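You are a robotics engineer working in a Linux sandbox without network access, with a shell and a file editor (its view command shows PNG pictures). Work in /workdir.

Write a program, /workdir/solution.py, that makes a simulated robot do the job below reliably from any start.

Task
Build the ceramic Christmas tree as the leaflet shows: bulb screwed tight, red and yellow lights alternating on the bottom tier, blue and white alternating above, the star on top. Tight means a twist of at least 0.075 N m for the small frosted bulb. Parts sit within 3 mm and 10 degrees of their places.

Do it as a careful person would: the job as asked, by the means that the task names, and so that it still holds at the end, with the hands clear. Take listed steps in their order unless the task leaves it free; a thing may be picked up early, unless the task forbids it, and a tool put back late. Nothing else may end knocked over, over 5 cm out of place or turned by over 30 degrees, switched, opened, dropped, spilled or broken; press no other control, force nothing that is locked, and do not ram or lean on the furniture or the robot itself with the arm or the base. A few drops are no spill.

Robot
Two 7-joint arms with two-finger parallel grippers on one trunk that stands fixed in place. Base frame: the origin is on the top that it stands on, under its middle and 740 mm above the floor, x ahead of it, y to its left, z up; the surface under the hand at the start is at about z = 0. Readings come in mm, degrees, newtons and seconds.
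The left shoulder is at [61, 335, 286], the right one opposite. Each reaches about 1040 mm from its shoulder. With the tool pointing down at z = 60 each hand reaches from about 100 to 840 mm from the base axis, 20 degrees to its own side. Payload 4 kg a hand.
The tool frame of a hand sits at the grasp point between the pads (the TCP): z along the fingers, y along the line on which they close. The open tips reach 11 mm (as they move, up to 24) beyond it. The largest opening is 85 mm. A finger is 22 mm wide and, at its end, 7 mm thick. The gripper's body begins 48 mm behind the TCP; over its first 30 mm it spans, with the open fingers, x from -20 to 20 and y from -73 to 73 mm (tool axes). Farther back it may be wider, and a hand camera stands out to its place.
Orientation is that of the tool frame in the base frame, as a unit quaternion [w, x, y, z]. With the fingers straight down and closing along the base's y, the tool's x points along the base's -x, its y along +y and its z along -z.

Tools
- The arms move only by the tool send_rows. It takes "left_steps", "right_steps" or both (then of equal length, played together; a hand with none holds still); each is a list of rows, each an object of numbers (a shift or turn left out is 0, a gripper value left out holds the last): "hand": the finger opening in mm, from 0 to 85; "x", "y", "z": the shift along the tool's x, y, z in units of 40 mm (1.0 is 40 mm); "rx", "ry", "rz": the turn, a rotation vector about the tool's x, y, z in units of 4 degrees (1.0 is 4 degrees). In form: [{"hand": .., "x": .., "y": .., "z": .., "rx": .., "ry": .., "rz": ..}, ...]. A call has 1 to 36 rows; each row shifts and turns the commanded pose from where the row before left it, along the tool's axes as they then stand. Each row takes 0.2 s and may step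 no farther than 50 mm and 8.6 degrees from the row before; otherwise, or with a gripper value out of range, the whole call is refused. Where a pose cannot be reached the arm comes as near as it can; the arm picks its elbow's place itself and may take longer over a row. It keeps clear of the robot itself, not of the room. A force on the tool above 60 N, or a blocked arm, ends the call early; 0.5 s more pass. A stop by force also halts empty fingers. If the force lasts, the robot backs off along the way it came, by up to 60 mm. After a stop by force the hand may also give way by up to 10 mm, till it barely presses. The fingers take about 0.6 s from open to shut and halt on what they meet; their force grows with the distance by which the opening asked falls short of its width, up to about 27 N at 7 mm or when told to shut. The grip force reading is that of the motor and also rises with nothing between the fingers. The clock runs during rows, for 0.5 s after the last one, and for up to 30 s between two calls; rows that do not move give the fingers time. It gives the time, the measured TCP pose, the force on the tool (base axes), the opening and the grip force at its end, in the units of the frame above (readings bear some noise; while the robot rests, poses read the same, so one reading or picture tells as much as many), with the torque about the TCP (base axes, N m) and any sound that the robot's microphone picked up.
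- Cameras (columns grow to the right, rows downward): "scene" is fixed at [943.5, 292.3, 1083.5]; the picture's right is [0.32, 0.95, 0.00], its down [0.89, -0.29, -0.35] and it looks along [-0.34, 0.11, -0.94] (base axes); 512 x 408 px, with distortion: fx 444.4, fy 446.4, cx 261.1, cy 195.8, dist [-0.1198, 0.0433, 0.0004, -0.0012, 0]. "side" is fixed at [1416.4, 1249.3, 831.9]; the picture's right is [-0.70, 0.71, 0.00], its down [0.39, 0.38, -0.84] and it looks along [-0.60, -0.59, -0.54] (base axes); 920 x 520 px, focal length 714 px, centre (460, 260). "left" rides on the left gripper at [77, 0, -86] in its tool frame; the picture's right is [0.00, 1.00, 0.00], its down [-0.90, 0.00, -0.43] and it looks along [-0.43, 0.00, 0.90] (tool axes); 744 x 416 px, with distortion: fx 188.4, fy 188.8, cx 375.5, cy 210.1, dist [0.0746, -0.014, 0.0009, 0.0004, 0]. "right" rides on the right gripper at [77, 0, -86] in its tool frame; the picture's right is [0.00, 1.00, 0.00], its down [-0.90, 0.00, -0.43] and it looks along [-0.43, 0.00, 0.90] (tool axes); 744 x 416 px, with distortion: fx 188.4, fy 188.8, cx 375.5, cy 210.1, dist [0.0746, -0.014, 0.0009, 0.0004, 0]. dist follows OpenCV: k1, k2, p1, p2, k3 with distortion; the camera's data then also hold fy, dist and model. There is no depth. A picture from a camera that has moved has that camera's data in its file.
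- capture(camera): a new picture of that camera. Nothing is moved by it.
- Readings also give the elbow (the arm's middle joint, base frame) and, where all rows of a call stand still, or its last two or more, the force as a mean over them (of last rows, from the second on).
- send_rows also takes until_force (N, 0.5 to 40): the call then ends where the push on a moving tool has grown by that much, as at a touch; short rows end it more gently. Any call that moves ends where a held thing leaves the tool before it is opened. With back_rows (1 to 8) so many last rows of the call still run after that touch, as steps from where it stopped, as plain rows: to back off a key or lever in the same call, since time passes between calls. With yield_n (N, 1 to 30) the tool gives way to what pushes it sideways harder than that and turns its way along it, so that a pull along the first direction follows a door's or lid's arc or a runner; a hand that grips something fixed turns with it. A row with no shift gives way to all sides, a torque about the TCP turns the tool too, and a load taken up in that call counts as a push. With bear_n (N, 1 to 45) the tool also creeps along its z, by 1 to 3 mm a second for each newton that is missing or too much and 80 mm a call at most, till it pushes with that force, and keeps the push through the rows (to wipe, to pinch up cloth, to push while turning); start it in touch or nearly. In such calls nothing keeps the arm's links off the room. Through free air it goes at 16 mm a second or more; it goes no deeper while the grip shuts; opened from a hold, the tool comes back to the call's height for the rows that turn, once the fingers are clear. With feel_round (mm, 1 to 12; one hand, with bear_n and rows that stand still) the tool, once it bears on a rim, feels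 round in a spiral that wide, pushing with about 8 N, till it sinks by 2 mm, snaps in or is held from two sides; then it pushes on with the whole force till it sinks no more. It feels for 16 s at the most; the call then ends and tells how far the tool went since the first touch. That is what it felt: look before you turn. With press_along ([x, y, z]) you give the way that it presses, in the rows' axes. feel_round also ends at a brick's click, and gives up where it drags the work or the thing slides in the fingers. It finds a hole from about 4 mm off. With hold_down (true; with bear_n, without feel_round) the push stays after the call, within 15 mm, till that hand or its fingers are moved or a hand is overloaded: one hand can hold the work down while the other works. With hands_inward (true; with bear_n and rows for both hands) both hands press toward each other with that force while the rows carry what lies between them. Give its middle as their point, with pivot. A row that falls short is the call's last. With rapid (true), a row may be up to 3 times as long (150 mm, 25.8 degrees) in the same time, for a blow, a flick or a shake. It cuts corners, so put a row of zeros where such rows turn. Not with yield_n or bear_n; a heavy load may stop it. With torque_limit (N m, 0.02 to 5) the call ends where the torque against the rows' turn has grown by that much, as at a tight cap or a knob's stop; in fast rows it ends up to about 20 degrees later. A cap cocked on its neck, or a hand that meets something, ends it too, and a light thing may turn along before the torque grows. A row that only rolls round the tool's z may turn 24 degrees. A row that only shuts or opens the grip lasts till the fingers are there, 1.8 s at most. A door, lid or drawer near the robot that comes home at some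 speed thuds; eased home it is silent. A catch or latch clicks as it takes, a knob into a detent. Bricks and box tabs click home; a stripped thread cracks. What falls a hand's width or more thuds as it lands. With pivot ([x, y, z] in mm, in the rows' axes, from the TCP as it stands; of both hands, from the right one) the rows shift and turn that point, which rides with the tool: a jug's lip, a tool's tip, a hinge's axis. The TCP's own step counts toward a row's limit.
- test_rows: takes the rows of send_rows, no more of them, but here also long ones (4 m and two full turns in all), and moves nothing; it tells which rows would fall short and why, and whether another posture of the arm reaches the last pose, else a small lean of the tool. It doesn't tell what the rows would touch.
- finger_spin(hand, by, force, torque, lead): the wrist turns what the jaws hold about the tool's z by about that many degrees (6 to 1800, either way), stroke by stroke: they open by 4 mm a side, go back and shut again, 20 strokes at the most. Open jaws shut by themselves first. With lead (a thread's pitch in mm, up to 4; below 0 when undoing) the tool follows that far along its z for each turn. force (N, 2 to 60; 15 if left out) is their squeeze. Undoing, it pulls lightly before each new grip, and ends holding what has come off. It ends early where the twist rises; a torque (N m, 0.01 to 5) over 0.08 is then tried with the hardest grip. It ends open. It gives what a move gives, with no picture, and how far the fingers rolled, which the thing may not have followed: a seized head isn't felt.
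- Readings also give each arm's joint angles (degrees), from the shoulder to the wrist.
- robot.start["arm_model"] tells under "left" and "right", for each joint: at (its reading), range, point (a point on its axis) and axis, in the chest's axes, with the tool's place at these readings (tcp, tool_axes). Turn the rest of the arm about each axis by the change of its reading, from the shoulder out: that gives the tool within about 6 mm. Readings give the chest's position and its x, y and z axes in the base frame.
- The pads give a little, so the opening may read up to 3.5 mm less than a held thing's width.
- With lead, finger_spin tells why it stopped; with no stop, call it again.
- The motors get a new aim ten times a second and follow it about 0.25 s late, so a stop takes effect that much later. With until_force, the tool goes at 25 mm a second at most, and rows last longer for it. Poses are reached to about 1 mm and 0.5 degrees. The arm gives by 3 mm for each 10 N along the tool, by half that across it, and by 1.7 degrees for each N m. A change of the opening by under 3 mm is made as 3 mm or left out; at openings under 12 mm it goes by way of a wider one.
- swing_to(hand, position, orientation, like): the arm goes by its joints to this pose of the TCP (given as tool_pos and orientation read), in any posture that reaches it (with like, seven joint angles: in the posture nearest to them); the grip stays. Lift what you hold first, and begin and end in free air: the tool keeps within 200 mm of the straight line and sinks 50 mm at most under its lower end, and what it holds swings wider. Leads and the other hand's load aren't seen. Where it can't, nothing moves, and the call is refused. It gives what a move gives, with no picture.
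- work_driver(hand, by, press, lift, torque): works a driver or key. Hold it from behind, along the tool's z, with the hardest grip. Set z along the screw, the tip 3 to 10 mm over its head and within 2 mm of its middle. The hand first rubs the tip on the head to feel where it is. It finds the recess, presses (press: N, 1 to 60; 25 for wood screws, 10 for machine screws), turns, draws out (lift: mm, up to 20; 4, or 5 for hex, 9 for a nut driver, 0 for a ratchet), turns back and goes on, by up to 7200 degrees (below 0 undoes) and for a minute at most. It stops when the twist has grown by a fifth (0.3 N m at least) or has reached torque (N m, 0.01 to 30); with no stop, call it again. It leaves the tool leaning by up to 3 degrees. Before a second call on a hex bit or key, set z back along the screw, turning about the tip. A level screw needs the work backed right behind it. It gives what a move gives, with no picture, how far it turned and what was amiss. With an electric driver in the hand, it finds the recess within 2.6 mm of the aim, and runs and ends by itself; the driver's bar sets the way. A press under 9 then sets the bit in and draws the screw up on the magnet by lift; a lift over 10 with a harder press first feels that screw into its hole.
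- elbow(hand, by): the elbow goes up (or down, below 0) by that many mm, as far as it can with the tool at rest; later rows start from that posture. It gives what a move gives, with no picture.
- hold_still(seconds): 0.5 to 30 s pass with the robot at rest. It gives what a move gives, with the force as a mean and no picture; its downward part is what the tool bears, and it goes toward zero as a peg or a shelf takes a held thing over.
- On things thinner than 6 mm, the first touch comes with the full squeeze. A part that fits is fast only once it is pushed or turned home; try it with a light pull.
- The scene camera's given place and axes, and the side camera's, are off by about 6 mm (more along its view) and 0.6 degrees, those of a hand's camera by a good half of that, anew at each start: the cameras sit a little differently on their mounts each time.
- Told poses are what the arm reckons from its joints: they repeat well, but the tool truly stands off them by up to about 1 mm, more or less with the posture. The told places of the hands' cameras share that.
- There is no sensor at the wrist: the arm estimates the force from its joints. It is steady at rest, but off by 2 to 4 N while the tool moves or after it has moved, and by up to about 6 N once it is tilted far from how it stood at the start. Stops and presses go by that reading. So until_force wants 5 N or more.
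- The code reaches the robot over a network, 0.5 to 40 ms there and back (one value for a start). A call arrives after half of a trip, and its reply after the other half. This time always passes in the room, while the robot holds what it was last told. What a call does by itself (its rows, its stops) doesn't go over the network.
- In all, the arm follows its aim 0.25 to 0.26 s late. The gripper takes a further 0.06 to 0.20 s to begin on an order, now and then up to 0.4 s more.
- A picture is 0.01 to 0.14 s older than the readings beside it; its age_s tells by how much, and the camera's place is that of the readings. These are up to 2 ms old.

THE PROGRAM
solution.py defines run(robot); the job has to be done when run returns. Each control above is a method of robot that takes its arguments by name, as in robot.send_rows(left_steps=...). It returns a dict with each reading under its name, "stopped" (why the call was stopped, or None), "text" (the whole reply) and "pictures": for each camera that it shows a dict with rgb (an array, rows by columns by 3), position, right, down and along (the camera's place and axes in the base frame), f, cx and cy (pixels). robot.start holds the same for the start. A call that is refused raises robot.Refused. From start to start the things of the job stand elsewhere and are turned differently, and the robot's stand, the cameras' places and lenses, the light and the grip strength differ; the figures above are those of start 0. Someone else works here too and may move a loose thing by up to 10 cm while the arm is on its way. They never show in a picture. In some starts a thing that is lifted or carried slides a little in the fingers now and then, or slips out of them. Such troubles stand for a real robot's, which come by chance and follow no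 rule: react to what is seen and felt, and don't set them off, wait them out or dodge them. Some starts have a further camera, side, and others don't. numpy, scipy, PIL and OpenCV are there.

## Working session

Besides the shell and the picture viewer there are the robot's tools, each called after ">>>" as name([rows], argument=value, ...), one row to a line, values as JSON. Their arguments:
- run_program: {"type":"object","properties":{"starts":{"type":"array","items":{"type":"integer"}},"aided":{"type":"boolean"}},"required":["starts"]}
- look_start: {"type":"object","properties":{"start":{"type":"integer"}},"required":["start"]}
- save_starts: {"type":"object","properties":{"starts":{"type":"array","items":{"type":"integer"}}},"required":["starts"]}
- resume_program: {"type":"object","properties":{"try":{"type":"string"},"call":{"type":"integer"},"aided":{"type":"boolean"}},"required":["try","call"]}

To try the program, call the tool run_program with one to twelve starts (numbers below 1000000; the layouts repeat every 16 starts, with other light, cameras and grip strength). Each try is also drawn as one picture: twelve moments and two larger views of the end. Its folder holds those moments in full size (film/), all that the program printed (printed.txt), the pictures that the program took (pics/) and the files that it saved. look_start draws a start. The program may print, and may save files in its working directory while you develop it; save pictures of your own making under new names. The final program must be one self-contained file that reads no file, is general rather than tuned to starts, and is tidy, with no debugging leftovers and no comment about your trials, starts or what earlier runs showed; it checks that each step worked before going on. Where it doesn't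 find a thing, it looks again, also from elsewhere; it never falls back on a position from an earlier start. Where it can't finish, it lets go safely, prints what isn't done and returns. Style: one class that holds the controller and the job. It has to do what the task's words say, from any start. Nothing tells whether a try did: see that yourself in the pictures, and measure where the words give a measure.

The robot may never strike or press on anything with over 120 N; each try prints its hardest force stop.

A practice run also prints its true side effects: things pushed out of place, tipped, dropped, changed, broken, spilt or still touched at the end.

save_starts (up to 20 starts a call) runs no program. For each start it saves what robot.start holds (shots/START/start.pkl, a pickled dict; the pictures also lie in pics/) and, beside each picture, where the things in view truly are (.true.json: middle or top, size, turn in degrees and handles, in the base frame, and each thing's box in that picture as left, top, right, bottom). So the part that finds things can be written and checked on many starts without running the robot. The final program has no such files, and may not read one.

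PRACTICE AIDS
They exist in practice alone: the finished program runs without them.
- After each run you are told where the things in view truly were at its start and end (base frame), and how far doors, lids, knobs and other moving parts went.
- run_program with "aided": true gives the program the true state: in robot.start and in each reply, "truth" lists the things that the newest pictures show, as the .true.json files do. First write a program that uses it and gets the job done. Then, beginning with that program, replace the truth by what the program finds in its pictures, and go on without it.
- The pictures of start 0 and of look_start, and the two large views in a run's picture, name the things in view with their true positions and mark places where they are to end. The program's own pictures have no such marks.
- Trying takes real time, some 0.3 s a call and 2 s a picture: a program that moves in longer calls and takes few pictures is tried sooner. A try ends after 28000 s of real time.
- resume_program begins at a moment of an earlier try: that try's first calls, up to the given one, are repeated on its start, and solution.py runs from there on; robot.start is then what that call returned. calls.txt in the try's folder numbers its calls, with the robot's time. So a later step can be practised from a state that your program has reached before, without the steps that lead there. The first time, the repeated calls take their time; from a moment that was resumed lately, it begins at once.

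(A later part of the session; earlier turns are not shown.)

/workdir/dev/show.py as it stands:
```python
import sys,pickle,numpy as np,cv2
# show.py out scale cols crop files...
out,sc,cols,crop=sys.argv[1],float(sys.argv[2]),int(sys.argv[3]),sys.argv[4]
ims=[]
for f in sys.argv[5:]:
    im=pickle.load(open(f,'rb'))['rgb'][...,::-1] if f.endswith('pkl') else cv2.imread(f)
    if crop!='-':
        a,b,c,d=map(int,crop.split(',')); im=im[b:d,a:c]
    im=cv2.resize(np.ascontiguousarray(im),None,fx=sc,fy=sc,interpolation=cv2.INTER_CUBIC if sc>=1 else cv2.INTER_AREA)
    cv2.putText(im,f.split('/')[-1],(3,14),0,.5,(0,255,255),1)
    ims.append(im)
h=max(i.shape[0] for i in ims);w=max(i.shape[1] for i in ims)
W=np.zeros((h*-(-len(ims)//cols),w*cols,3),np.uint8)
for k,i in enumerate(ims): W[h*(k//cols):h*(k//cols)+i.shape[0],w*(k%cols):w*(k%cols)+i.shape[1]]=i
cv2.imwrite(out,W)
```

>>> run_program(starts=[1,2,3,4,5,6,7,8], aided=true)

```text
start 1: the program ran to its end; ended at 33 s after 24 calls; force stops 0; side effects: none; picture: runs/011_start1/film.png
truly, at the start (base frame, mm): white tree base middle [560.0, 461.0, 23.0], turned 96.0 degrees; large tree tier middle [617.0, 107.0, 31.0], turned -88.0 degrees; red peg light middle [465.0, 630.0, 18.0], turned 43.0 degrees; yellow peg light middle [538.0, 805.0, 18.0], turned 15.0 degrees; red peg light middle [650.0, 459.0, 18.0], turned -138.0 degrees; yellow peg light middle [395.0, 511.0, 18.0], turned -179.0 degrees; red peg light middle [574.0, 724.0, 18.0], turned 111.0 degrees; yellow peg light middle [558.0, 564.0, 18.0], turned 171.0 degrees; medium tree tier middle [623.0, 277.0, 29.0], turned 86.0 degrees; blue peg light middle [695.0, 860.0, 18.0], turned 11.0 degrees; white peg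 light middle [677.0, 549.0, 18.0], turned 69.0 degrees; blue peg light middle [687.0, 588.0, 18.0], turned 141.0 degrees; white peg light middle [693.0, 658.0, 18.0], turned -47.0 degrees; blue peg light middle [719.0, 433.0, 18.0], turned -52.0 degrees; white peg light middle [430.0, 566.0, 18.0], turned 29.0 degrees; pointed tree top middle [460.0, 226.0, 31.0], turned 20.0 degrees
truly, at the end (base frame, mm): white tree base middle [560.0, 461.0, 23.0], turned 96.0 degrees; large tree tier middle [617.0, 107.0, 31.0], turned -88.0 degrees; red peg light middle [465.0, 630.0, 18.0], turned 43.0 degrees; yellow peg light middle [538.0, 805.0, 18.0], turned 15.0 degrees; red peg light middle [650.0, 459.0, 18.0], turned -138.0 degrees; yellow peg light middle [395.0, 511.0, 18.0], turned -179.0 degrees; red peg light middle [574.0, 724.0, 18.0], turned 111.0 degrees; yellow peg light middle [558.0, 564.0, 18.0], turned 171.0 degrees; medium tree tier middle [623.0, 277.0, 29.0], turned 86.0 degrees; blue peg light middle [695.0, 860.0, 18.0], turned 11.0 degrees; white peg light middle [677.0, 549.0, 18.0], turned 69.0 degrees; blue peg light middle [687.0, 588.0, 18.0], turned 141.0 degrees; white peg light middle [693.0, 658.0, 18.0], turned -47.0 degrees; blue peg light middle [719.0, 433.0, 18.0], turned -52.0 degrees; white peg light middle [430.0, 566.0, 18.0], turned 29.0 degrees; pointed tree top middle [460.0, 226.0, 31.0], turned 20.0 degrees

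start 2: the program ran to its end; ended at 32 s after 24 calls; force stops 0; side effects: none; picture: runs/011_start2/film.png
truly, at the start (base frame, mm): white tree base middle [537.0, 458.0, 23.0], turned 90.0 degrees; large tree tier middle [530.0, 114.0, 31.0], turned 86.0 degrees; red peg light middle [502.0, 576.0, 18.0], turned -61.0 degrees; yellow peg light middle [568.0, 665.0, 18.0], turned 71.0 degrees; red peg light middle [435.0, 510.0, 18.0], turned -68.0 degrees; yellow peg light middle [457.0, 662.0, 18.0], turned -145.0 degrees; red peg light middle [425.0, 627.0, 18.0], turned -91.0 degrees; yellow peg light middle [454.0, 558.0, 18.0], turned -152.0 degrees; medium tree tier middle [617.0, 297.0, 29.0], turned 77.0 degrees; blue peg light middle [705.0, 429.0, 18.0], turned -159.0 degrees; white peg light middle [734.0, 366.0, 18.0], turned 26.0 degrees; blue peg light middle [704.0, 602.0, 18.0], turned 146.0 degrees; white peg light middle [688.0, 483.0, 18.0], turned -145.0 degrees; blue peg light middle [621.0, 545.0, 18.0], turned -33.0 degrees; white peg light middle [621.0, 832.0, 18.0], turned 49.0 degrees; pointed tree top middle [469.0, 306.0, 31.0], turned 126.0 degrees
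truly, at the end (base frame, mm): white tree base middle [537.0, 458.0, 23.0], turned 90.0 degrees; large tree tier middle [530.0, 114.0, 31.0], turned 86.0 degrees; red peg light middle [502.0, 576.0, 18.0], turned -61.0 degrees; yellow peg light middle [568.0, 665.0, 18.0], turned 71.0 degrees; red peg light middle [435.0, 510.0, 18.0], turned -68.0 degrees; yellow peg light middle [457.0, 662.0, 18.0], turned -145.0 degrees; red peg light middle [425.0, 627.0, 18.0], turned -91.0 degrees; yellow peg light middle [454.0, 558.0, 18.0], turned -152.0 degrees; medium tree tier middle [617.0, 297.0, 29.0], turned 77.0 degrees; blue peg light middle [705.0, 429.0, 18.0], turned -159.0 degrees; white peg light middle [734.0, 366.0, 18.0], turned 26.0 degrees; blue peg light middle [704.0, 602.0, 18.0], turned 146.0 degrees; white peg light middle [688.0, 483.0, 18.0], turned -145.0 degrees; blue peg light middle [621.0, 545.0, 18.0], turned -33.0 degrees; white peg light middle [621.0, 832.0, 18.0], turned 49.0 degrees; pointed tree top middle [469.0, 306.0, 31.0], turned 126.0 degrees

start 3: the program ran to its end; ended at 32 s after 24 calls; force stops 0; side effects: none; picture: runs/011_start3/film.png
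truly, at the start (base frame, mm): white tree base middle [483.0, 439.0, 23.0], turned -87.0 degrees; large tree tier middle [566.0, 63.0, 31.0], turned 3.0 degrees; red peg light middle [677.0, 808.0, 18.0], turned 163.0 degrees; yellow peg light middle [626.0, 823.0, 18.0], turned 138.0 degrees; red peg light middle [648.0, 421.0, 18.0], turned 153.0 degrees; yellow peg light middle [667.0, 537.0, 18.0], turned 149.0 degrees; red peg light middle [727.0, 648.0, 6.0], turned -71.0 degrees; yellow peg light middle [583.0, 766.0, 18.0], turned -16.0 degrees; medium tree tier middle [634.0, 264.0, 29.0], turned 92.0 degrees; blue peg light middle [425.0, 526.0, 18.0], turned -41.0 degrees; white peg light middle [743.0, 824.0, 18.0], turned -9.0 degrees; blue peg light middle [591.0, 633.0, 18.0], turned 106.0 degrees; white peg light middle [587.0, 593.0, 18.0], turned -14.0 degrees; blue peg light middle [584.0, 733.0, 18.0], turned 159.0 degrees; white peg light middle [427.0, 717.0, 18.0], turned -68.0 degrees; pointed tree top middle [488.0, 296.0, 31.0], turned 89.0 degrees
truly, at the end (base frame, mm): white tree base middle [483.0, 439.0, 23.0], turned -87.0 degrees; large tree tier middle [566.0, 63.0, 31.0], turned 3.0 degrees; red peg light middle [677.0, 808.0, 18.0], turned 163.0 degrees; yellow peg light middle [626.0, 823.0, 18.0], turned 138.0 degrees; red peg light middle [648.0, 421.0, 18.0], turned 153.0 degrees; yellow peg light middle [667.0, 537.0, 18.0], turned 149.0 degrees; red peg light middle [727.0, 648.0, 6.0], turned -71.0 degrees; yellow peg light middle [583.0, 766.0, 18.0], turned -16.0 degrees; medium tree tier middle [634.0, 264.0, 29.0], turned 92.0 degrees; blue peg light middle [425.0, 526.0, 18.0], turned -41.0 degrees; white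 peg light middle [743.0, 824.0, 18.0], turned -9.0 degrees; blue peg light middle [591.0, 633.0, 18.0], turned 106.0 degrees; white peg light middle [587.0, 593.0, 18.0], turned -14.0 degrees; blue peg light middle [584.0, 733.0, 18.0], turned 159.0 degrees; white peg light middle [427.0, 717.0, 18.0], turned -68.0 degrees; pointed tree top middle [488.0, 296.0, 31.0], turned 89.0 degrees

start 4: the program ran to its end; ended at 33 s after 24 calls; force stops 0; side effects: none; picture: runs/011_start4/film.png
truly, at the start (base frame, mm): white tree base middle [550.0, 445.0, 23.0], turned 90.0 degrees; large tree tier middle [498.0, 63.0, 31.0], turned -95.0 degrees; red peg light middle [649.0, 529.0, 18.0], turned 45.0 degrees; yellow peg light middle [632.0, 460.0, 18.0], turned 43.0 degrees; red peg light middle [704.0, 600.0, 18.0], turned -60.0 degrees; yellow peg light middle [450.0, 425.0, 18.0], turned 107.0 degrees; red peg light middle [664.0, 809.0, 18.0], turned -135.0 degrees; yellow peg light middle [415.0, 591.0, 18.0], turned 10.0 degrees; medium tree tier middle [561.0, 250.0, 29.0], turned 18.0 degrees; blue peg light middle [706.0, 844.0, 18.0], turned 40.0 degrees; white peg light middle [560.0, 531.0, 18.0], turned 20.0 degrees; blue peg light middle [741.0, 414.0, 18.0], turned 34.0 degrees; white peg light middle [685.0, 548.0, 18.0], turned -159.0 degrees; blue peg light middle [458.0, 515.0, 18.0], turned 53.0 degrees; white peg light middle [724.0, 506.0, 18.0], turned 162.0 degrees; pointed tree top middle [429.0, 262.0, 31.0], turned -179.0 degrees
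truly, at the end (base frame, mm): white tree base middle [550.0, 445.0, 23.0], turned 90.0 degrees; large tree tier middle [498.0, 63.0, 31.0], turned -95.0 degrees; red peg light middle [649.0, 529.0, 18.0], turned 45.0 degrees; yellow peg light middle [632.0, 460.0, 18.0], turned 43.0 degrees; red peg light middle [704.0, 600.0, 18.0], turned -60.0 degrees; yellow peg light middle [450.0, 425.0, 18.0], turned 107.0 degrees; red peg light middle [664.0, 809.0, 18.0], turned -135.0 degrees; yellow peg light middle [415.0, 591.0, 18.0], turned 10.0 degrees; medium tree tier middle [561.0, 250.0, 29.0], turned 18.0 degrees; blue peg light middle [706.0, 844.0, 18.0], turned 40.0 degrees; white peg light middle [560.0, 531.0, 18.0], turned 20.0 degrees; blue peg light middle [741.0, 414.0, 18.0], turned 34.0 degrees; white peg light middle [685.0, 548.0, 18.0], turned -159.0 degrees; blue peg light middle [458.0, 515.0, 18.0], turned 53.0 degrees; white peg light middle [724.0, 506.0, 18.0], turned 162.0 degrees; pointed tree top middle [429.0, 262.0, 31.0], turned -179.0 degrees

start 5: the program ran to its end; ended at 33 s after 24 calls; force stops 0; side effects: none; picture: runs/011_start5/film.png
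truly, at the start (base frame, mm): white tree base middle [559.0, 481.0, 23.0], turned 72.0 degrees; large tree tier middle [520.0, 101.0, 31.0], turned -167.0 degrees; red peg light middle [457.0, 691.0, 18.0], turned -64.0 degrees; yellow peg light middle [409.0, 610.0, 18.0], turned -134.0 degrees; red peg light middle [457.0, 459.0, 18.0], turned -106.0 degrees; yellow peg light middle [690.0, 542.0, 18.0], turned -149.0 degrees; red peg light middle [681.0, 662.0, 18.0], turned -106.0 degrees; yellow peg light middle [489.0, 794.0, 18.0], turned -80.0 degrees; medium tree tier middle [635.0, 292.0, 29.0], turned 92.0 degrees; blue peg light middle [432.0, 723.0, 18.0], turned -58.0 degrees; white peg light middle [671.0, 426.0, 18.0], turned -158.0 degrees; blue peg light middle [697.0, 835.0, 18.0], turned 121.0 degrees; white peg light middle [453.0, 539.0, 18.0], turned 108.0 degrees; blue peg light middle [722.0, 634.0, 18.0], turned -106.0 degrees; white peg light middle [467.0, 756.0, 18.0], turned 17.0 degrees; pointed tree top middle [452.0, 342.0, 31.0], turned 100.0 degrees
truly, at the end (base frame, mm): white tree base middle [559.0, 481.0, 23.0], turned 72.0 degrees; large tree tier middle [520.0, 101.0, 31.0], turned -167.0 degrees; red peg light middle [457.0, 691.0, 18.0], turned -64.0 degrees; yellow peg light middle [409.0, 610.0, 18.0], turned -134.0 degrees; red peg light middle [457.0, 459.0, 18.0], turned -106.0 degrees; yellow peg light middle [690.0, 542.0, 18.0], turned -149.0 degrees; red peg light middle [681.0, 662.0, 18.0], turned -106.0 degrees; yellow peg light middle [489.0, 794.0, 18.0], turned -80.0 degrees; medium tree tier middle [635.0, 292.0, 29.0], turned 92.0 degrees; blue peg light middle [432.0, 723.0, 18.0], turned -58.0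 degrees; white peg light middle [671.0, 426.0, 18.0], turned -158.0 degrees; blue peg light middle [697.0, 835.0, 18.0], turned 121.0 degrees; white peg light middle [453.0, 539.0, 18.0], turned 108.0 degrees; blue peg light middle [722.0, 634.0, 18.0], turned -106.0 degrees; white peg light middle [467.0, 756.0, 18.0], turned 17.0 degrees; pointed tree top middle [452.0, 342.0, 31.0], turned 100.0 degrees

start 6: the program ran to its end; ended at 35 s after 24 calls; force stops 0; side effects: none; picture: runs/011_start6/film.png
truly, at the start (base frame, mm): white tree base middle [548.0, 454.0, 23.0], turned 84.0 degrees; large tree tier middle [605.0, 82.0, 31.0], turned -168.0 degrees; red peg light middle [424.0, 367.0, 18.0], turned 71.0 degrees; yellow peg light middle [408.0, 550.0, 18.0], turned -34.0 degrees; red peg light middle [409.0, 499.0, 18.0], turned 142.0 degrees; yellow peg light middle [637.0, 396.0, 18.0], turned 64.0 degrees; red peg light middle [473.0, 667.0, 18.0], turned 38.0 degrees; yellow peg light middle [703.0, 759.0, 18.0], turned -134.0 degrees; medium tree tier middle [618.0, 291.0, 29.0], turned 72.0 degrees; blue peg light middle [488.0, 556.0, 18.0], turned -159.0 degrees; white peg light middle [446.0, 589.0, 18.0], turned -84.0 degrees; blue peg light middle [475.0, 769.0, 18.0], turned 52.0 degrees; white peg light middle [651.0, 470.0, 18.0], turned -70.0 degrees; blue peg light middle [711.0, 850.0, 18.0], turned -65.0 degrees; white peg light middle [655.0, 856.0, 18.0], turned 17.0 degrees; pointed tree top middle [469.0, 249.0, 31.0], turned 106.0 degrees
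truly, at the end (base frame, mm): white tree base middle [548.0, 454.0, 23.0], turned 84.0 degrees; large tree tier middle [605.0, 82.0, 31.0], turned -168.0 degrees; red peg light middle [424.0, 367.0, 18.0], turned 71.0 degrees; yellow peg light middle [408.0, 550.0, 18.0], turned -34.0 degrees; red peg light middle [409.0, 499.0, 18.0], turned 142.0 degrees; yellow peg light middle [637.0, 396.0, 18.0], turned 64.0 degrees; red peg light middle [473.0, 667.0, 18.0], turned 38.0 degrees; yellow peg light middle [703.0, 759.0, 18.0], turned -134.0 degrees; medium tree tier middle [618.0, 291.0, 29.0], turned 72.0 degrees; blue peg light middle [488.0, 556.0, 18.0], turned -159.0 degrees; white peg light middle [446.0, 589.0, 18.0], turned -84.0 degrees; blue peg light middle [475.0, 769.0, 18.0], turned 52.0 degrees; white peg light middle [651.0, 470.0, 18.0], turned -70.0 degrees; blue peg light middle [711.0, 850.0, 18.0], turned -65.0 degrees; white peg light middle [655.0, 856.0, 18.0], turned 17.0 degrees; pointed tree top middle [469.0, 249.0, 31.0], turned 106.0 degrees

start 7: the program ran to its end; ended at 33 s after 24 calls; force stops 0; side effects: none; picture: runs/011_start7/film.png
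truly, at the start (base frame, mm): white tree base middle [487.0, 419.0, 23.0], turned 98.0 degrees; large tree tier middle [607.0, 91.0, 31.0], turned 18.0 degrees; red peg light middle [714.0, 561.0, 6.0], turned 92.0 degrees; yellow peg light middle [539.0, 779.0, 18.0], turned -8.0 degrees; red peg light middle [733.0, 494.0, 18.0], turned 48.0 degrees; yellow peg light middle [639.0, 480.0, 18.0], turned -128.0 degrees; red peg light middle [524.0, 583.0, 18.0], turned -49.0 degrees; yellow peg light middle [568.0, 729.0, 18.0], turned -11.0 degrees; medium tree tier middle [629.0, 286.0, 29.0], turned 86.0 degrees; blue peg light middle [615.0, 816.0, 18.0], turned 21.0 degrees; white peg light middle [441.0, 632.0, 18.0], turned -92.0 degrees; blue peg light middle [498.0, 788.0, 18.0], turned 91.0 degrees; white peg light middle [465.0, 634.0, 18.0], turned -1.0 degrees; blue peg light middle [715.0, 783.0, 18.0], turned 65.0 degrees; white peg light middle [640.0, 534.0, 18.0], turned -90.0 degrees; pointed tree top middle [486.0, 287.0, 31.0], turned -102.0 degrees
truly, at the end (base frame, mm): white tree base middle [487.0, 419.0, 23.0], turned 98.0 degrees; large tree tier middle [607.0, 91.0, 31.0], turned 18.0 degrees; red peg light middle [714.0, 561.0, 6.0], turned 92.0 degrees; yellow peg light middle [539.0, 779.0, 18.0], turned -8.0 degrees; red peg light middle [733.0, 494.0, 18.0], turned 48.0 degrees; yellow peg light middle [639.0, 480.0, 18.0], turned -128.0 degrees; red peg light middle [524.0, 583.0, 18.0], turned -49.0 degrees; yellow peg light middle [568.0, 729.0, 18.0], turned -11.0 degrees; medium tree tier middle [629.0, 286.0, 29.0], turned 86.0 degrees; blue peg light middle [615.0, 816.0, 18.0], turned 21.0 degrees; white peg light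 middle [441.0, 632.0, 18.0], turned -92.0 degrees; blue peg light middle [498.0, 788.0, 18.0], turned 91.0 degrees; white peg light middle [465.0, 634.0, 18.0], turned -1.0 degrees; blue peg light middle [715.0, 783.0, 18.0], turned 65.0 degrees; white peg light middle [640.0, 534.0, 18.0], turned -90.0 degrees; pointed tree top middle [486.0, 287.0, 31.0], turned -102.0 degrees

start 8: the program ran to its end; ended at 32 s after 24 calls; force stops 0; side effects: none; picture: runs/011_start8/film.png
truly, at the start (base frame, mm): white tree base middle [568.0, 443.0, 23.0], turned 78.0 degrees; large tree tier middle [542.0, 72.0, 31.0], turned 88.0 degrees; red peg light middle [463.0, 512.0, 18.0], turned -75.0 degrees; yellow peg light middle [450.0, 621.0, 18.0], turned 116.0 degrees; red peg light middle [570.0, 585.0, 18.0], turned 128.0 degrees; yellow peg light middle [694.0, 517.0, 18.0], turned -22.0 degrees; red peg light middle [722.0, 714.0, 18.0], turned 68.0 degrees; yellow peg light middle [743.0, 549.0, 18.0], turned -92.0 degrees; medium tree tier middle [636.0, 255.0, 29.0], turned -37.0 degrees; blue peg light middle [463.0, 704.0, 18.0], turned -38.0 degrees; white peg light middle [543.0, 775.0, 18.0], turned 19.0 degrees; blue peg light middle [606.0, 840.0, 18.0], turned 100.0 degrees; white peg light middle [608.0, 545.0, 18.0], turned -4.0 degrees; blue peg light middle [728.0, 652.0, 18.0], turned 121.0 degrees; white peg light middle [635.0, 810.0, 18.0], turned 151.0 degrees; pointed tree top middle [489.0, 291.0, 31.0], turned 89.0 degrees
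truly, at the end (base frame, mm): white tree base middle [568.0, 443.0, 23.0], turned 78.0 degrees; large tree tier middle [542.0, 72.0, 31.0], turned 88.0 degrees; red peg light middle [463.0, 512.0, 18.0], turned -75.0 degrees; yellow peg light middle [450.0, 621.0, 18.0], turned 116.0 degrees; red peg light middle [570.0, 585.0, 18.0], turned 128.0 degrees; yellow peg light middle [694.0, 517.0, 18.0], turned -22.0 degrees; red peg light middle [722.0, 714.0, 18.0], turned 68.0 degrees; yellow peg light middle [743.0, 549.0, 18.0], turned -92.0 degrees; medium tree tier middle [636.0, 255.0, 29.0], turned -37.0 degrees; blue peg light middle [463.0, 704.0, 18.0], turned -38.0 degrees; white peg light middle [543.0, 775.0, 18.0], turned 19.0 degrees; blue peg light middle [606.0, 840.0, 18.0], turned 100.0 degrees; white peg light middle [608.0, 545.0, 18.0], turned -4.0 degrees; blue peg light middle [728.0, 652.0, 18.0], turned 121.0 degrees; white peg light middle [635.0, 810.0, 18.0], turned 151.0 degrees; pointed tree top middle [489.0, 291.0, 31.0], turned 89.0 degrees
```

>>> run_program(starts=[0,9,10,11,12,13,14,15], aided=true)

```text
start 0: the program ran to its end; ended at 35 s after 24 calls; force stops 0; side effects: none; picture: runs/012_start0/film.png
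truly, at the start (base frame, mm): white tree base middle [532.0, 460.0, 23.0], turned 81.0 degrees; large tree tier middle [551.0, 87.0, 31.0], turned 116.0 degrees; red peg light middle [431.0, 517.0, 18.0], turned -16.0 degrees; yellow peg light middle [615.0, 845.0, 18.0], turned -97.0 degrees; red peg light middle [482.0, 579.0, 18.0], turned -79.0 degrees; yellow peg light middle [711.0, 495.0, 18.0], turned 82.0 degrees; red peg light middle [466.0, 783.0, 18.0], turned 57.0 degrees; yellow peg light middle [690.0, 461.0, 18.0], turned 4.0 degrees; medium tree tier middle [648.0, 283.0, 29.0], turned 106.0 degrees; blue peg light middle [534.0, 358.0, 18.0], turned 169.0 degrees; white peg light middle [473.0, 746.0, 18.0], turned 178.0 degrees; blue peg light middle [713.0, 837.0, 18.0], turned -55.0 degrees; white peg light middle [692.0, 649.0, 18.0], turned 158.0 degrees; blue peg light middle [741.0, 545.0, 18.0], turned -157.0 degrees; white peg light middle [741.0, 454.0, 18.0], turned -99.0 degrees; pointed tree top middle [455.0, 273.0, 31.0], turned 47.0 degrees
truly, at the end (base frame, mm): white tree base middle [532.0, 460.0, 23.0], turned 81.0 degrees; large tree tier middle [551.0, 87.0, 31.0], turned 116.0 degrees; red peg light middle [431.0, 517.0, 18.0], turned -16.0 degrees; yellow peg light middle [615.0, 845.0, 18.0], turned -97.0 degrees; red peg light middle [482.0, 579.0, 18.0], turned -79.0 degrees; yellow peg light middle [711.0, 495.0, 18.0], turned 82.0 degrees; red peg light middle [466.0, 783.0, 18.0], turned 57.0 degrees; yellow peg light middle [690.0, 461.0, 18.0], turned 4.0 degrees; medium tree tier middle [648.0, 283.0, 29.0], turned 106.0 degrees; blue peg light middle [534.0, 358.0, 18.0], turned 169.0 degrees; white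 peg light middle [473.0, 746.0, 18.0], turned 178.0 degrees; blue peg light middle [713.0, 837.0, 18.0], turned -55.0 degrees; white peg light middle [692.0, 649.0, 18.0], turned 158.0 degrees; blue peg light middle [741.0, 545.0, 18.0], turned -157.0 degrees; white peg light middle [741.0, 454.0, 18.0], turned -99.0 degrees; pointed tree top middle [455.0, 273.0, 31.0], turned 47.0 degrees

start 9: the program ran to its end; ended at 32 s after 24 calls; force stops 0; side effects: none; picture: runs/012_start9/film.png
truly, at the start (base frame, mm): white tree base middle [667.0, 485.0, 23.0], turned -7.0 degrees; large tree tier middle [542.0, 93.0, 31.0], turned -101.0 degrees; red peg light middle [525.0, 488.0, 18.0], turned 71.0 degrees; yellow peg light middle [582.0, 862.0, 18.0], turned 23.0 degrees; red peg light middle [445.0, 578.0, 18.0], turned 105.0 degrees; yellow peg light middle [576.0, 460.0, 18.0], turned 21.0 degrees; red peg light middle [631.0, 858.0, 18.0], turned 147.0 degrees; yellow peg light middle [742.0, 639.0, 18.0], turned 87.0 degrees; medium tree tier middle [626.0, 307.0, 29.0], turned -10.0 degrees; blue peg light middle [405.0, 396.0, 18.0], turned 9.0 degrees; white peg light middle [432.0, 513.0, 18.0], turned 135.0 degrees; blue peg light middle [555.0, 781.0, 18.0], turned -22.0 degrees; white peg light middle [433.0, 708.0, 18.0], turned -7.0 degrees; blue peg light middle [706.0, 753.0, 18.0], turned -27.0 degrees; white peg light middle [710.0, 575.0, 18.0], turned 177.0 degrees; pointed tree top middle [479.0, 356.0, 31.0], turned 169.0 degrees
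truly, at the end (base frame, mm): white tree base middle [667.0, 485.0, 23.0], turned -7.0 degrees; large tree tier middle [542.0, 93.0, 31.0], turned -101.0 degrees; red peg light middle [525.0, 488.0, 18.0], turned 71.0 degrees; yellow peg light middle [582.0, 862.0, 18.0], turned 23.0 degrees; red peg light middle [445.0, 578.0, 18.0], turned 105.0 degrees; yellow peg light middle [576.0, 460.0, 18.0], turned 21.0 degrees; red peg light middle [631.0, 858.0, 18.0], turned 147.0 degrees; yellow peg light middle [742.0, 639.0, 18.0], turned 87.0 degrees; medium tree tier middle [626.0, 307.0, 29.0], turned -10.0 degrees; blue peg light middle [405.0, 396.0, 18.0], turned 9.0 degrees; white peg light middle [432.0, 513.0, 18.0], turned 135.0 degrees; blue peg light middle [555.0, 781.0, 18.0], turned -22.0 degrees; white peg light middle [433.0, 708.0, 18.0], turned -7.0 degrees; blue peg light middle [706.0, 753.0, 18.0], turned -27.0 degrees; white peg light middle [710.0, 575.0, 18.0], turned 177.0 degrees; pointed tree top middle [479.0, 356.0, 31.0], turned 169.0 degrees

start 10: the program ran to its end; ended at 33 s after 24 calls; force stops 0; side effects: none; picture: runs/012_start10/film.png
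truly, at the start (base frame, mm): white tree base middle [561.0, 436.0, 23.0], turned 83.0 degrees; large tree tier middle [596.0, 78.0, 31.0], turned -173.0 degrees; red peg light middle [510.0, 794.0, 18.0], turned 17.0 degrees; yellow peg light middle [584.0, 522.0, 18.0], turned 32.0 degrees; red peg light middle [705.0, 663.0, 18.0], turned -125.0 degrees; yellow peg light middle [614.0, 843.0, 18.0], turned -56.0 degrees; red peg light middle [692.0, 471.0, 18.0], turned 0.0 degrees; yellow peg light middle [573.0, 765.0, 18.0], turned 118.0 degrees; medium tree tier middle [609.0, 249.0, 29.0], turned -8.0 degrees; blue peg light middle [728.0, 694.0, 18.0], turned 118.0 degrees; white peg light middle [439.0, 706.0, 18.0], turned 13.0 degrees; blue peg light middle [629.0, 805.0, 18.0], turned -176.0 degrees; white peg light middle [427.0, 612.0, 18.0], turned -144.0 degrees; blue peg light middle [472.0, 586.0, 18.0], turned 76.0 degrees; white peg light middle [466.0, 759.0, 18.0], turned 71.0 degrees; pointed tree top middle [450.0, 242.0, 31.0], turned -130.0 degrees
truly, at the end (base frame, mm): white tree base middle [561.0, 436.0, 23.0], turned 83.0 degrees; large tree tier middle [596.0, 78.0, 31.0], turned -173.0 degrees; red peg light middle [510.0, 794.0, 18.0], turned 17.0 degrees; yellow peg light middle [584.0, 522.0, 18.0], turned 32.0 degrees; red peg light middle [705.0, 663.0, 18.0], turned -125.0 degrees; yellow peg light middle [614.0, 843.0, 18.0], turned -56.0 degrees; red peg light middle [692.0, 471.0, 18.0], turned 0.0 degrees; yellow peg light middle [573.0, 765.0, 18.0], turned 118.0 degrees; medium tree tier middle [609.0, 249.0, 29.0], turned -8.0 degrees; blue peg light middle [728.0, 694.0, 18.0], turned 118.0 degrees; white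 peg light middle [439.0, 706.0, 18.0], turned 13.0 degrees; blue peg light middle [629.0, 805.0, 18.0], turned -176.0 degrees; white peg light middle [427.0, 612.0, 18.0], turned -144.0 degrees; blue peg light middle [472.0, 586.0, 18.0], turned 76.0 degrees; white peg light middle [466.0, 759.0, 18.0], turned 71.0 degrees; pointed tree top middle [450.0, 242.0, 31.0], turned -130.0 degrees

start 11: the program ran to its end; ended at 33 s after 24 calls; force stops 0; side effects: none; picture: runs/012_start11/film.png
truly, at the start (base frame, mm): white tree base middle [494.0, 479.0, 23.0], turned -170.0 degrees; large tree tier middle [585.0, 79.0, 31.0], turned -103.0 degrees; red peg light middle [694.0, 451.0, 18.0], turned -37.0 degrees; yellow peg light middle [627.0, 520.0, 18.0], turned 88.0 degrees; red peg light middle [649.0, 444.0, 18.0], turned -14.0 degrees; yellow peg light middle [401.0, 512.0, 18.0], turned -143.0 degrees; red peg light middle [580.0, 849.0, 18.0], turned 134.0 degrees; yellow peg light middle [640.0, 542.0, 6.0], turned 176.0 degrees; medium tree tier middle [631.0, 298.0, 29.0], turned 78.0 degrees; blue peg light middle [584.0, 701.0, 18.0], turned 125.0 degrees; white peg light middle [563.0, 790.0, 18.0], turned 171.0 degrees; blue peg light middle [695.0, 817.0, 18.0], turned -85.0 degrees; white peg light middle [655.0, 408.0, 18.0], turned -5.0 degrees; blue peg light middle [458.0, 588.0, 18.0], turned -141.0 degrees; white peg light middle [532.0, 573.0, 18.0], turned 104.0 degrees; pointed tree top middle [480.0, 245.0, 31.0], turned 1.0 degrees
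truly, at the end (base frame, mm): white tree base middle [494.0, 479.0, 23.0], turned -170.0 degrees; large tree tier middle [585.0, 79.0, 31.0], turned -103.0 degrees; red peg light middle [694.0, 451.0, 18.0], turned -37.0 degrees; yellow peg light middle [627.0, 520.0, 18.0], turned 88.0 degrees; red peg light middle [649.0, 444.0, 18.0], turned -14.0 degrees; yellow peg light middle [401.0, 512.0, 18.0], turned -143.0 degrees; red peg light middle [580.0, 849.0, 18.0], turned 134.0 degrees; yellow peg light middle [640.0, 542.0, 6.0], turned 176.0 degrees; medium tree tier middle [631.0, 298.0, 29.0], turned 78.0 degrees; blue peg light middle [584.0, 701.0, 18.0], turned 125.0 degrees; white peg light middle [563.0, 790.0, 18.0], turned 171.0 degrees; blue peg light middle [695.0, 817.0, 18.0], turned -85.0 degrees; white peg light middle [655.0, 408.0, 18.0], turned -5.0 degrees; blue peg light middle [458.0, 588.0, 18.0], turned -141.0 degrees; white peg light middle [532.0, 573.0, 18.0], turned 104.0 degrees; pointed tree top middle [480.0, 245.0, 31.0], turned 1.0 degrees

start 12: the program ran to its end; ended at 32 s after 24 calls; force stops 0; side effects: none; picture: runs/012_start12/film.png
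truly, at the start (base frame, mm): white tree base middle [519.0, 465.0, 23.0], turned -92.0 degrees; large tree tier middle [596.0, 77.0, 31.0], turned 175.0 degrees; red peg light middle [711.0, 835.0, 18.0], turned -1.0 degrees; yellow peg light middle [676.0, 401.0, 18.0], turned -76.0 degrees; red peg light middle [456.0, 714.0, 18.0], turned 18.0 degrees; yellow peg light middle [726.0, 514.0, 18.0], turned 92.0 degrees; red peg light middle [703.0, 550.0, 18.0], turned 2.0 degrees; yellow peg light middle [670.0, 549.0, 18.0], turned -59.0 degrees; medium tree tier middle [575.0, 283.0, 29.0], turned 178.0 degrees; blue peg light middle [461.0, 635.0, 18.0], turned -40.0 degrees; white peg light middle [681.0, 470.0, 18.0], turned -79.0 degrees; blue peg light middle [442.0, 678.0, 18.0], turned -19.0 degrees; white peg light middle [546.0, 581.0, 18.0], turned 61.0 degrees; blue peg light middle [723.0, 760.0, 18.0], turned -63.0 degrees; white peg light middle [552.0, 819.0, 18.0], turned 175.0 degrees; pointed tree top middle [455.0, 236.0, 31.0], turned -93.0 degrees
truly, at the end (base frame, mm): white tree base middle [519.0, 465.0, 23.0], turned -92.0 degrees; large tree tier middle [596.0, 77.0, 31.0], turned 175.0 degrees; red peg light middle [711.0, 835.0, 18.0], turned -1.0 degrees; yellow peg light middle [676.0, 401.0, 18.0], turned -76.0 degrees; red peg light middle [456.0, 714.0, 18.0], turned 18.0 degrees; yellow peg light middle [726.0, 514.0, 18.0], turned 92.0 degrees; red peg light middle [703.0, 550.0, 18.0], turned 2.0 degrees; yellow peg light middle [670.0, 549.0, 18.0], turned -59.0 degrees; medium tree tier middle [575.0, 283.0, 29.0], turned 178.0 degrees; blue peg light middle [461.0, 635.0, 18.0], turned -40.0 degrees; white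 peg light middle [681.0, 470.0, 18.0], turned -79.0 degrees; blue peg light middle [442.0, 678.0, 18.0], turned -19.0 degrees; white peg light middle [546.0, 581.0, 18.0], turned 61.0 degrees; blue peg light middle [723.0, 760.0, 18.0], turned -63.0 degrees; white peg light middle [552.0, 819.0, 18.0], turned 175.0 degrees; pointed tree top middle [455.0, 236.0, 31.0], turned -93.0 degrees

start 13: the program ran to its end; ended at 32 s after 24 calls; force stops 0; side effects: none; picture: runs/012_start13/film.png
truly, at the start (base frame, mm): white tree base middle [522.0, 434.0, 23.0], turned -93.0 degrees; large tree tier middle [621.0, 85.0, 31.0], turned 86.0 degrees; red peg light middle [576.0, 831.0, 18.0], turned -79.0 degrees; yellow peg light middle [442.0, 577.0, 18.0], turned -121.0 degrees; red peg light middle [557.0, 537.0, 18.0], turned -4.0 degrees; yellow peg light middle [420.0, 643.0, 18.0], turned 110.0 degrees; red peg light middle [721.0, 465.0, 18.0], turned -8.0 degrees; yellow peg light middle [536.0, 584.0, 18.0], turned 79.0 degrees; medium tree tier middle [624.0, 267.0, 29.0], turned -26.0 degrees; blue peg light middle [708.0, 838.0, 18.0], turned 21.0 degrees; white peg light middle [705.0, 665.0, 18.0], turned 74.0 degrees; blue peg light middle [563.0, 755.0, 18.0], turned -78.0 degrees; white peg light middle [410.0, 545.0, 18.0], turned 126.0 degrees; blue peg light middle [652.0, 521.0, 18.0], turned -39.0 degrees; white peg light middle [687.0, 618.0, 6.0], turned 100.0 degrees; pointed tree top middle [472.0, 281.0, 31.0], turned -44.0 degrees
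truly, at the end (base frame, mm): white tree base middle [522.0, 434.0, 23.0], turned -93.0 degrees; large tree tier middle [621.0, 85.0, 31.0], turned 86.0 degrees; red peg light middle [576.0, 831.0, 18.0], turned -79.0 degrees; yellow peg light middle [442.0, 577.0, 18.0], turned -121.0 degrees; red peg light middle [557.0, 537.0, 18.0], turned -4.0 degrees; yellow peg light middle [420.0, 643.0, 18.0], turned 110.0 degrees; red peg light middle [721.0, 465.0, 18.0], turned -8.0 degrees; yellow peg light middle [536.0, 584.0, 18.0], turned 79.0 degrees; medium tree tier middle [624.0, 267.0, 29.0], turned -26.0 degrees; blue peg light middle [708.0, 838.0, 18.0], turned 21.0 degrees; white peg light middle [705.0, 665.0, 18.0], turned 74.0 degrees; blue peg light middle [563.0, 755.0, 18.0], turned -78.0 degrees; white peg light middle [410.0, 545.0, 18.0], turned 126.0 degrees; blue peg light middle [652.0, 521.0, 18.0], turned -39.0 degrees; white peg light middle [687.0, 618.0, 6.0], turned 100.0 degrees; pointed tree top middle [472.0, 281.0, 31.0], turned -44.0 degrees

start 14: the program ran to its end; ended at 33 s after 24 calls; force stops 0; side effects: none; picture: runs/012_start14/film.png
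truly, at the start (base frame, mm): white tree base middle [479.0, 448.0, 23.0], turned -69.0 degrees; large tree tier middle [536.0, 98.0, 31.0], turned -6.0 degrees; red peg light middle [715.0, 612.0, 18.0], turned -103.0 degrees; yellow peg light middle [735.0, 337.0, 18.0], turned -93.0 degrees; red peg light middle [482.0, 758.0, 18.0], turned -57.0 degrees; yellow peg light middle [458.0, 721.0, 18.0], turned -131.0 degrees; red peg light middle [644.0, 516.0, 18.0], turned -101.0 degrees; yellow peg light middle [692.0, 496.0, 18.0], turned 161.0 degrees; medium tree tier middle [626.0, 288.0, 29.0], turned 93.0 degrees; blue peg light middle [550.0, 756.0, 18.0], turned -112.0 degrees; white peg light middle [672.0, 540.0, 6.0], turned -1.0 degrees; blue peg light middle [579.0, 785.0, 6.0], turned -91.0 degrees; white peg light middle [410.0, 598.0, 18.0], turned 39.0 degrees; blue peg light middle [681.0, 829.0, 18.0], turned -50.0 degrees; white peg light middle [589.0, 540.0, 18.0], turned -160.0 degrees; pointed tree top middle [455.0, 256.0, 31.0], turned 94.0 degrees
truly, at the end (base frame, mm): white tree base middle [479.0, 448.0, 23.0], turned -69.0 degrees; large tree tier middle [536.0, 98.0, 31.0], turned -6.0 degrees; red peg light middle [715.0, 612.0, 18.0], turned -103.0 degrees; yellow peg light middle [735.0, 337.0, 18.0], turned -93.0 degrees; red peg light middle [482.0, 758.0, 18.0], turned -57.0 degrees; yellow peg light middle [458.0, 721.0, 18.0], turned -131.0 degrees; red peg light middle [644.0, 516.0, 18.0], turned -101.0 degrees; yellow peg light middle [692.0, 496.0, 18.0], turned 161.0 degrees; medium tree tier middle [626.0, 288.0, 29.0], turned 93.0 degrees; blue peg light middle [550.0, 756.0, 18.0], turned -112.0 degrees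; white peg light middle [672.0, 540.0, 6.0], turned -1.0 degrees; blue peg light middle [579.0, 785.0, 6.0], turned -91.0 degrees; white peg light middle [410.0, 598.0, 18.0], turned 39.0 degrees; blue peg light middle [681.0, 829.0, 18.0], turned -50.0 degrees; white peg light middle [589.0, 540.0, 18.0], turned -160.0 degrees; pointed tree top middle [455.0, 256.0, 31.0], turned 94.0 degrees

start 15: the program ran to its end; ended at 33 s after 24 calls; force stops 0; side effects: none; picture: runs/012_start15/film.png
truly, at the start (base frame, mm): white tree base middle [517.0, 467.0, 23.0], turned -90.0 degrees; large tree tier middle [542.0, 97.0, 31.0], turned 145.0 degrees; red peg light middle [541.0, 582.0, 18.0], turned 56.0 degrees; yellow peg light middle [691.0, 508.0, 18.0], turned 150.0 degrees; red peg light middle [431.0, 593.0, 18.0], turned -171.0 degrees; yellow peg light middle [658.0, 835.0, 18.0], turned -22.0 degrees; red peg light middle [481.0, 735.0, 18.0], turned -164.0 degrees; yellow peg light middle [679.0, 473.0, 18.0], turned -88.0 degrees; medium tree tier middle [643.0, 322.0, 29.0], turned 104.0 degrees; blue peg light middle [738.0, 657.0, 18.0], turned -144.0 degrees; white peg light middle [397.0, 511.0, 18.0], turned -101.0 degrees; blue peg light middle [542.0, 839.0, 18.0], turned -101.0 degrees; white peg light middle [581.0, 698.0, 18.0], turned 159.0 degrees; blue peg light middle [624.0, 529.0, 18.0], turned -110.0 degrees; white peg light middle [569.0, 790.0, 18.0], turned 178.0 degrees; pointed tree top middle [457.0, 336.0, 31.0], turned -174.0 degrees
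truly, at the end (base frame, mm): white tree base middle [517.0, 467.0, 23.0], turned -90.0 degrees; large tree tier middle [542.0, 97.0, 31.0], turned 145.0 degrees; red peg light middle [541.0, 582.0, 18.0], turned 56.0 degrees; yellow peg light middle [691.0, 508.0, 18.0], turned 150.0 degrees; red peg light middle [431.0, 593.0, 18.0], turned -171.0 degrees; yellow peg light middle [658.0, 835.0, 18.0], turned -22.0 degrees; red peg light middle [481.0, 735.0, 18.0], turned -164.0 degrees; yellow peg light middle [679.0, 473.0, 18.0], turned -88.0 degrees; medium tree tier middle [643.0, 322.0, 29.0], turned 104.0 degrees; blue peg light middle [738.0, 657.0, 18.0], turned -144.0 degrees; white peg light middle [397.0, 511.0, 18.0], turned -101.0 degrees; blue peg light middle [542.0, 839.0, 18.0], turned -101.0 degrees; white peg light middle [581.0, 698.0, 18.0], turned 159.0 degrees; blue peg light middle [624.0, 529.0, 18.0], turned -110.0 degrees; white peg light middle [569.0, 790.0, 18.0], turned 178.0 degrees; pointed tree top middle [457.0, 336.0, 31.0], turned -174.0 degrees
```

```bash
cd /workdir; mkdir -p data; for d in runs/011_start* runs/012_start*; do s=${d##*start}; ln -sfn /workdir/$d data/$s; done; ls data; python dev/show.py v/a.png 0.66 4 - $(for s in $(seq 0 15); do echo data/$s/x_s5.pkl; done)
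```

```text
0
1
10
11
12
13
14
15
2
3
4
5
6
7
8
9
```

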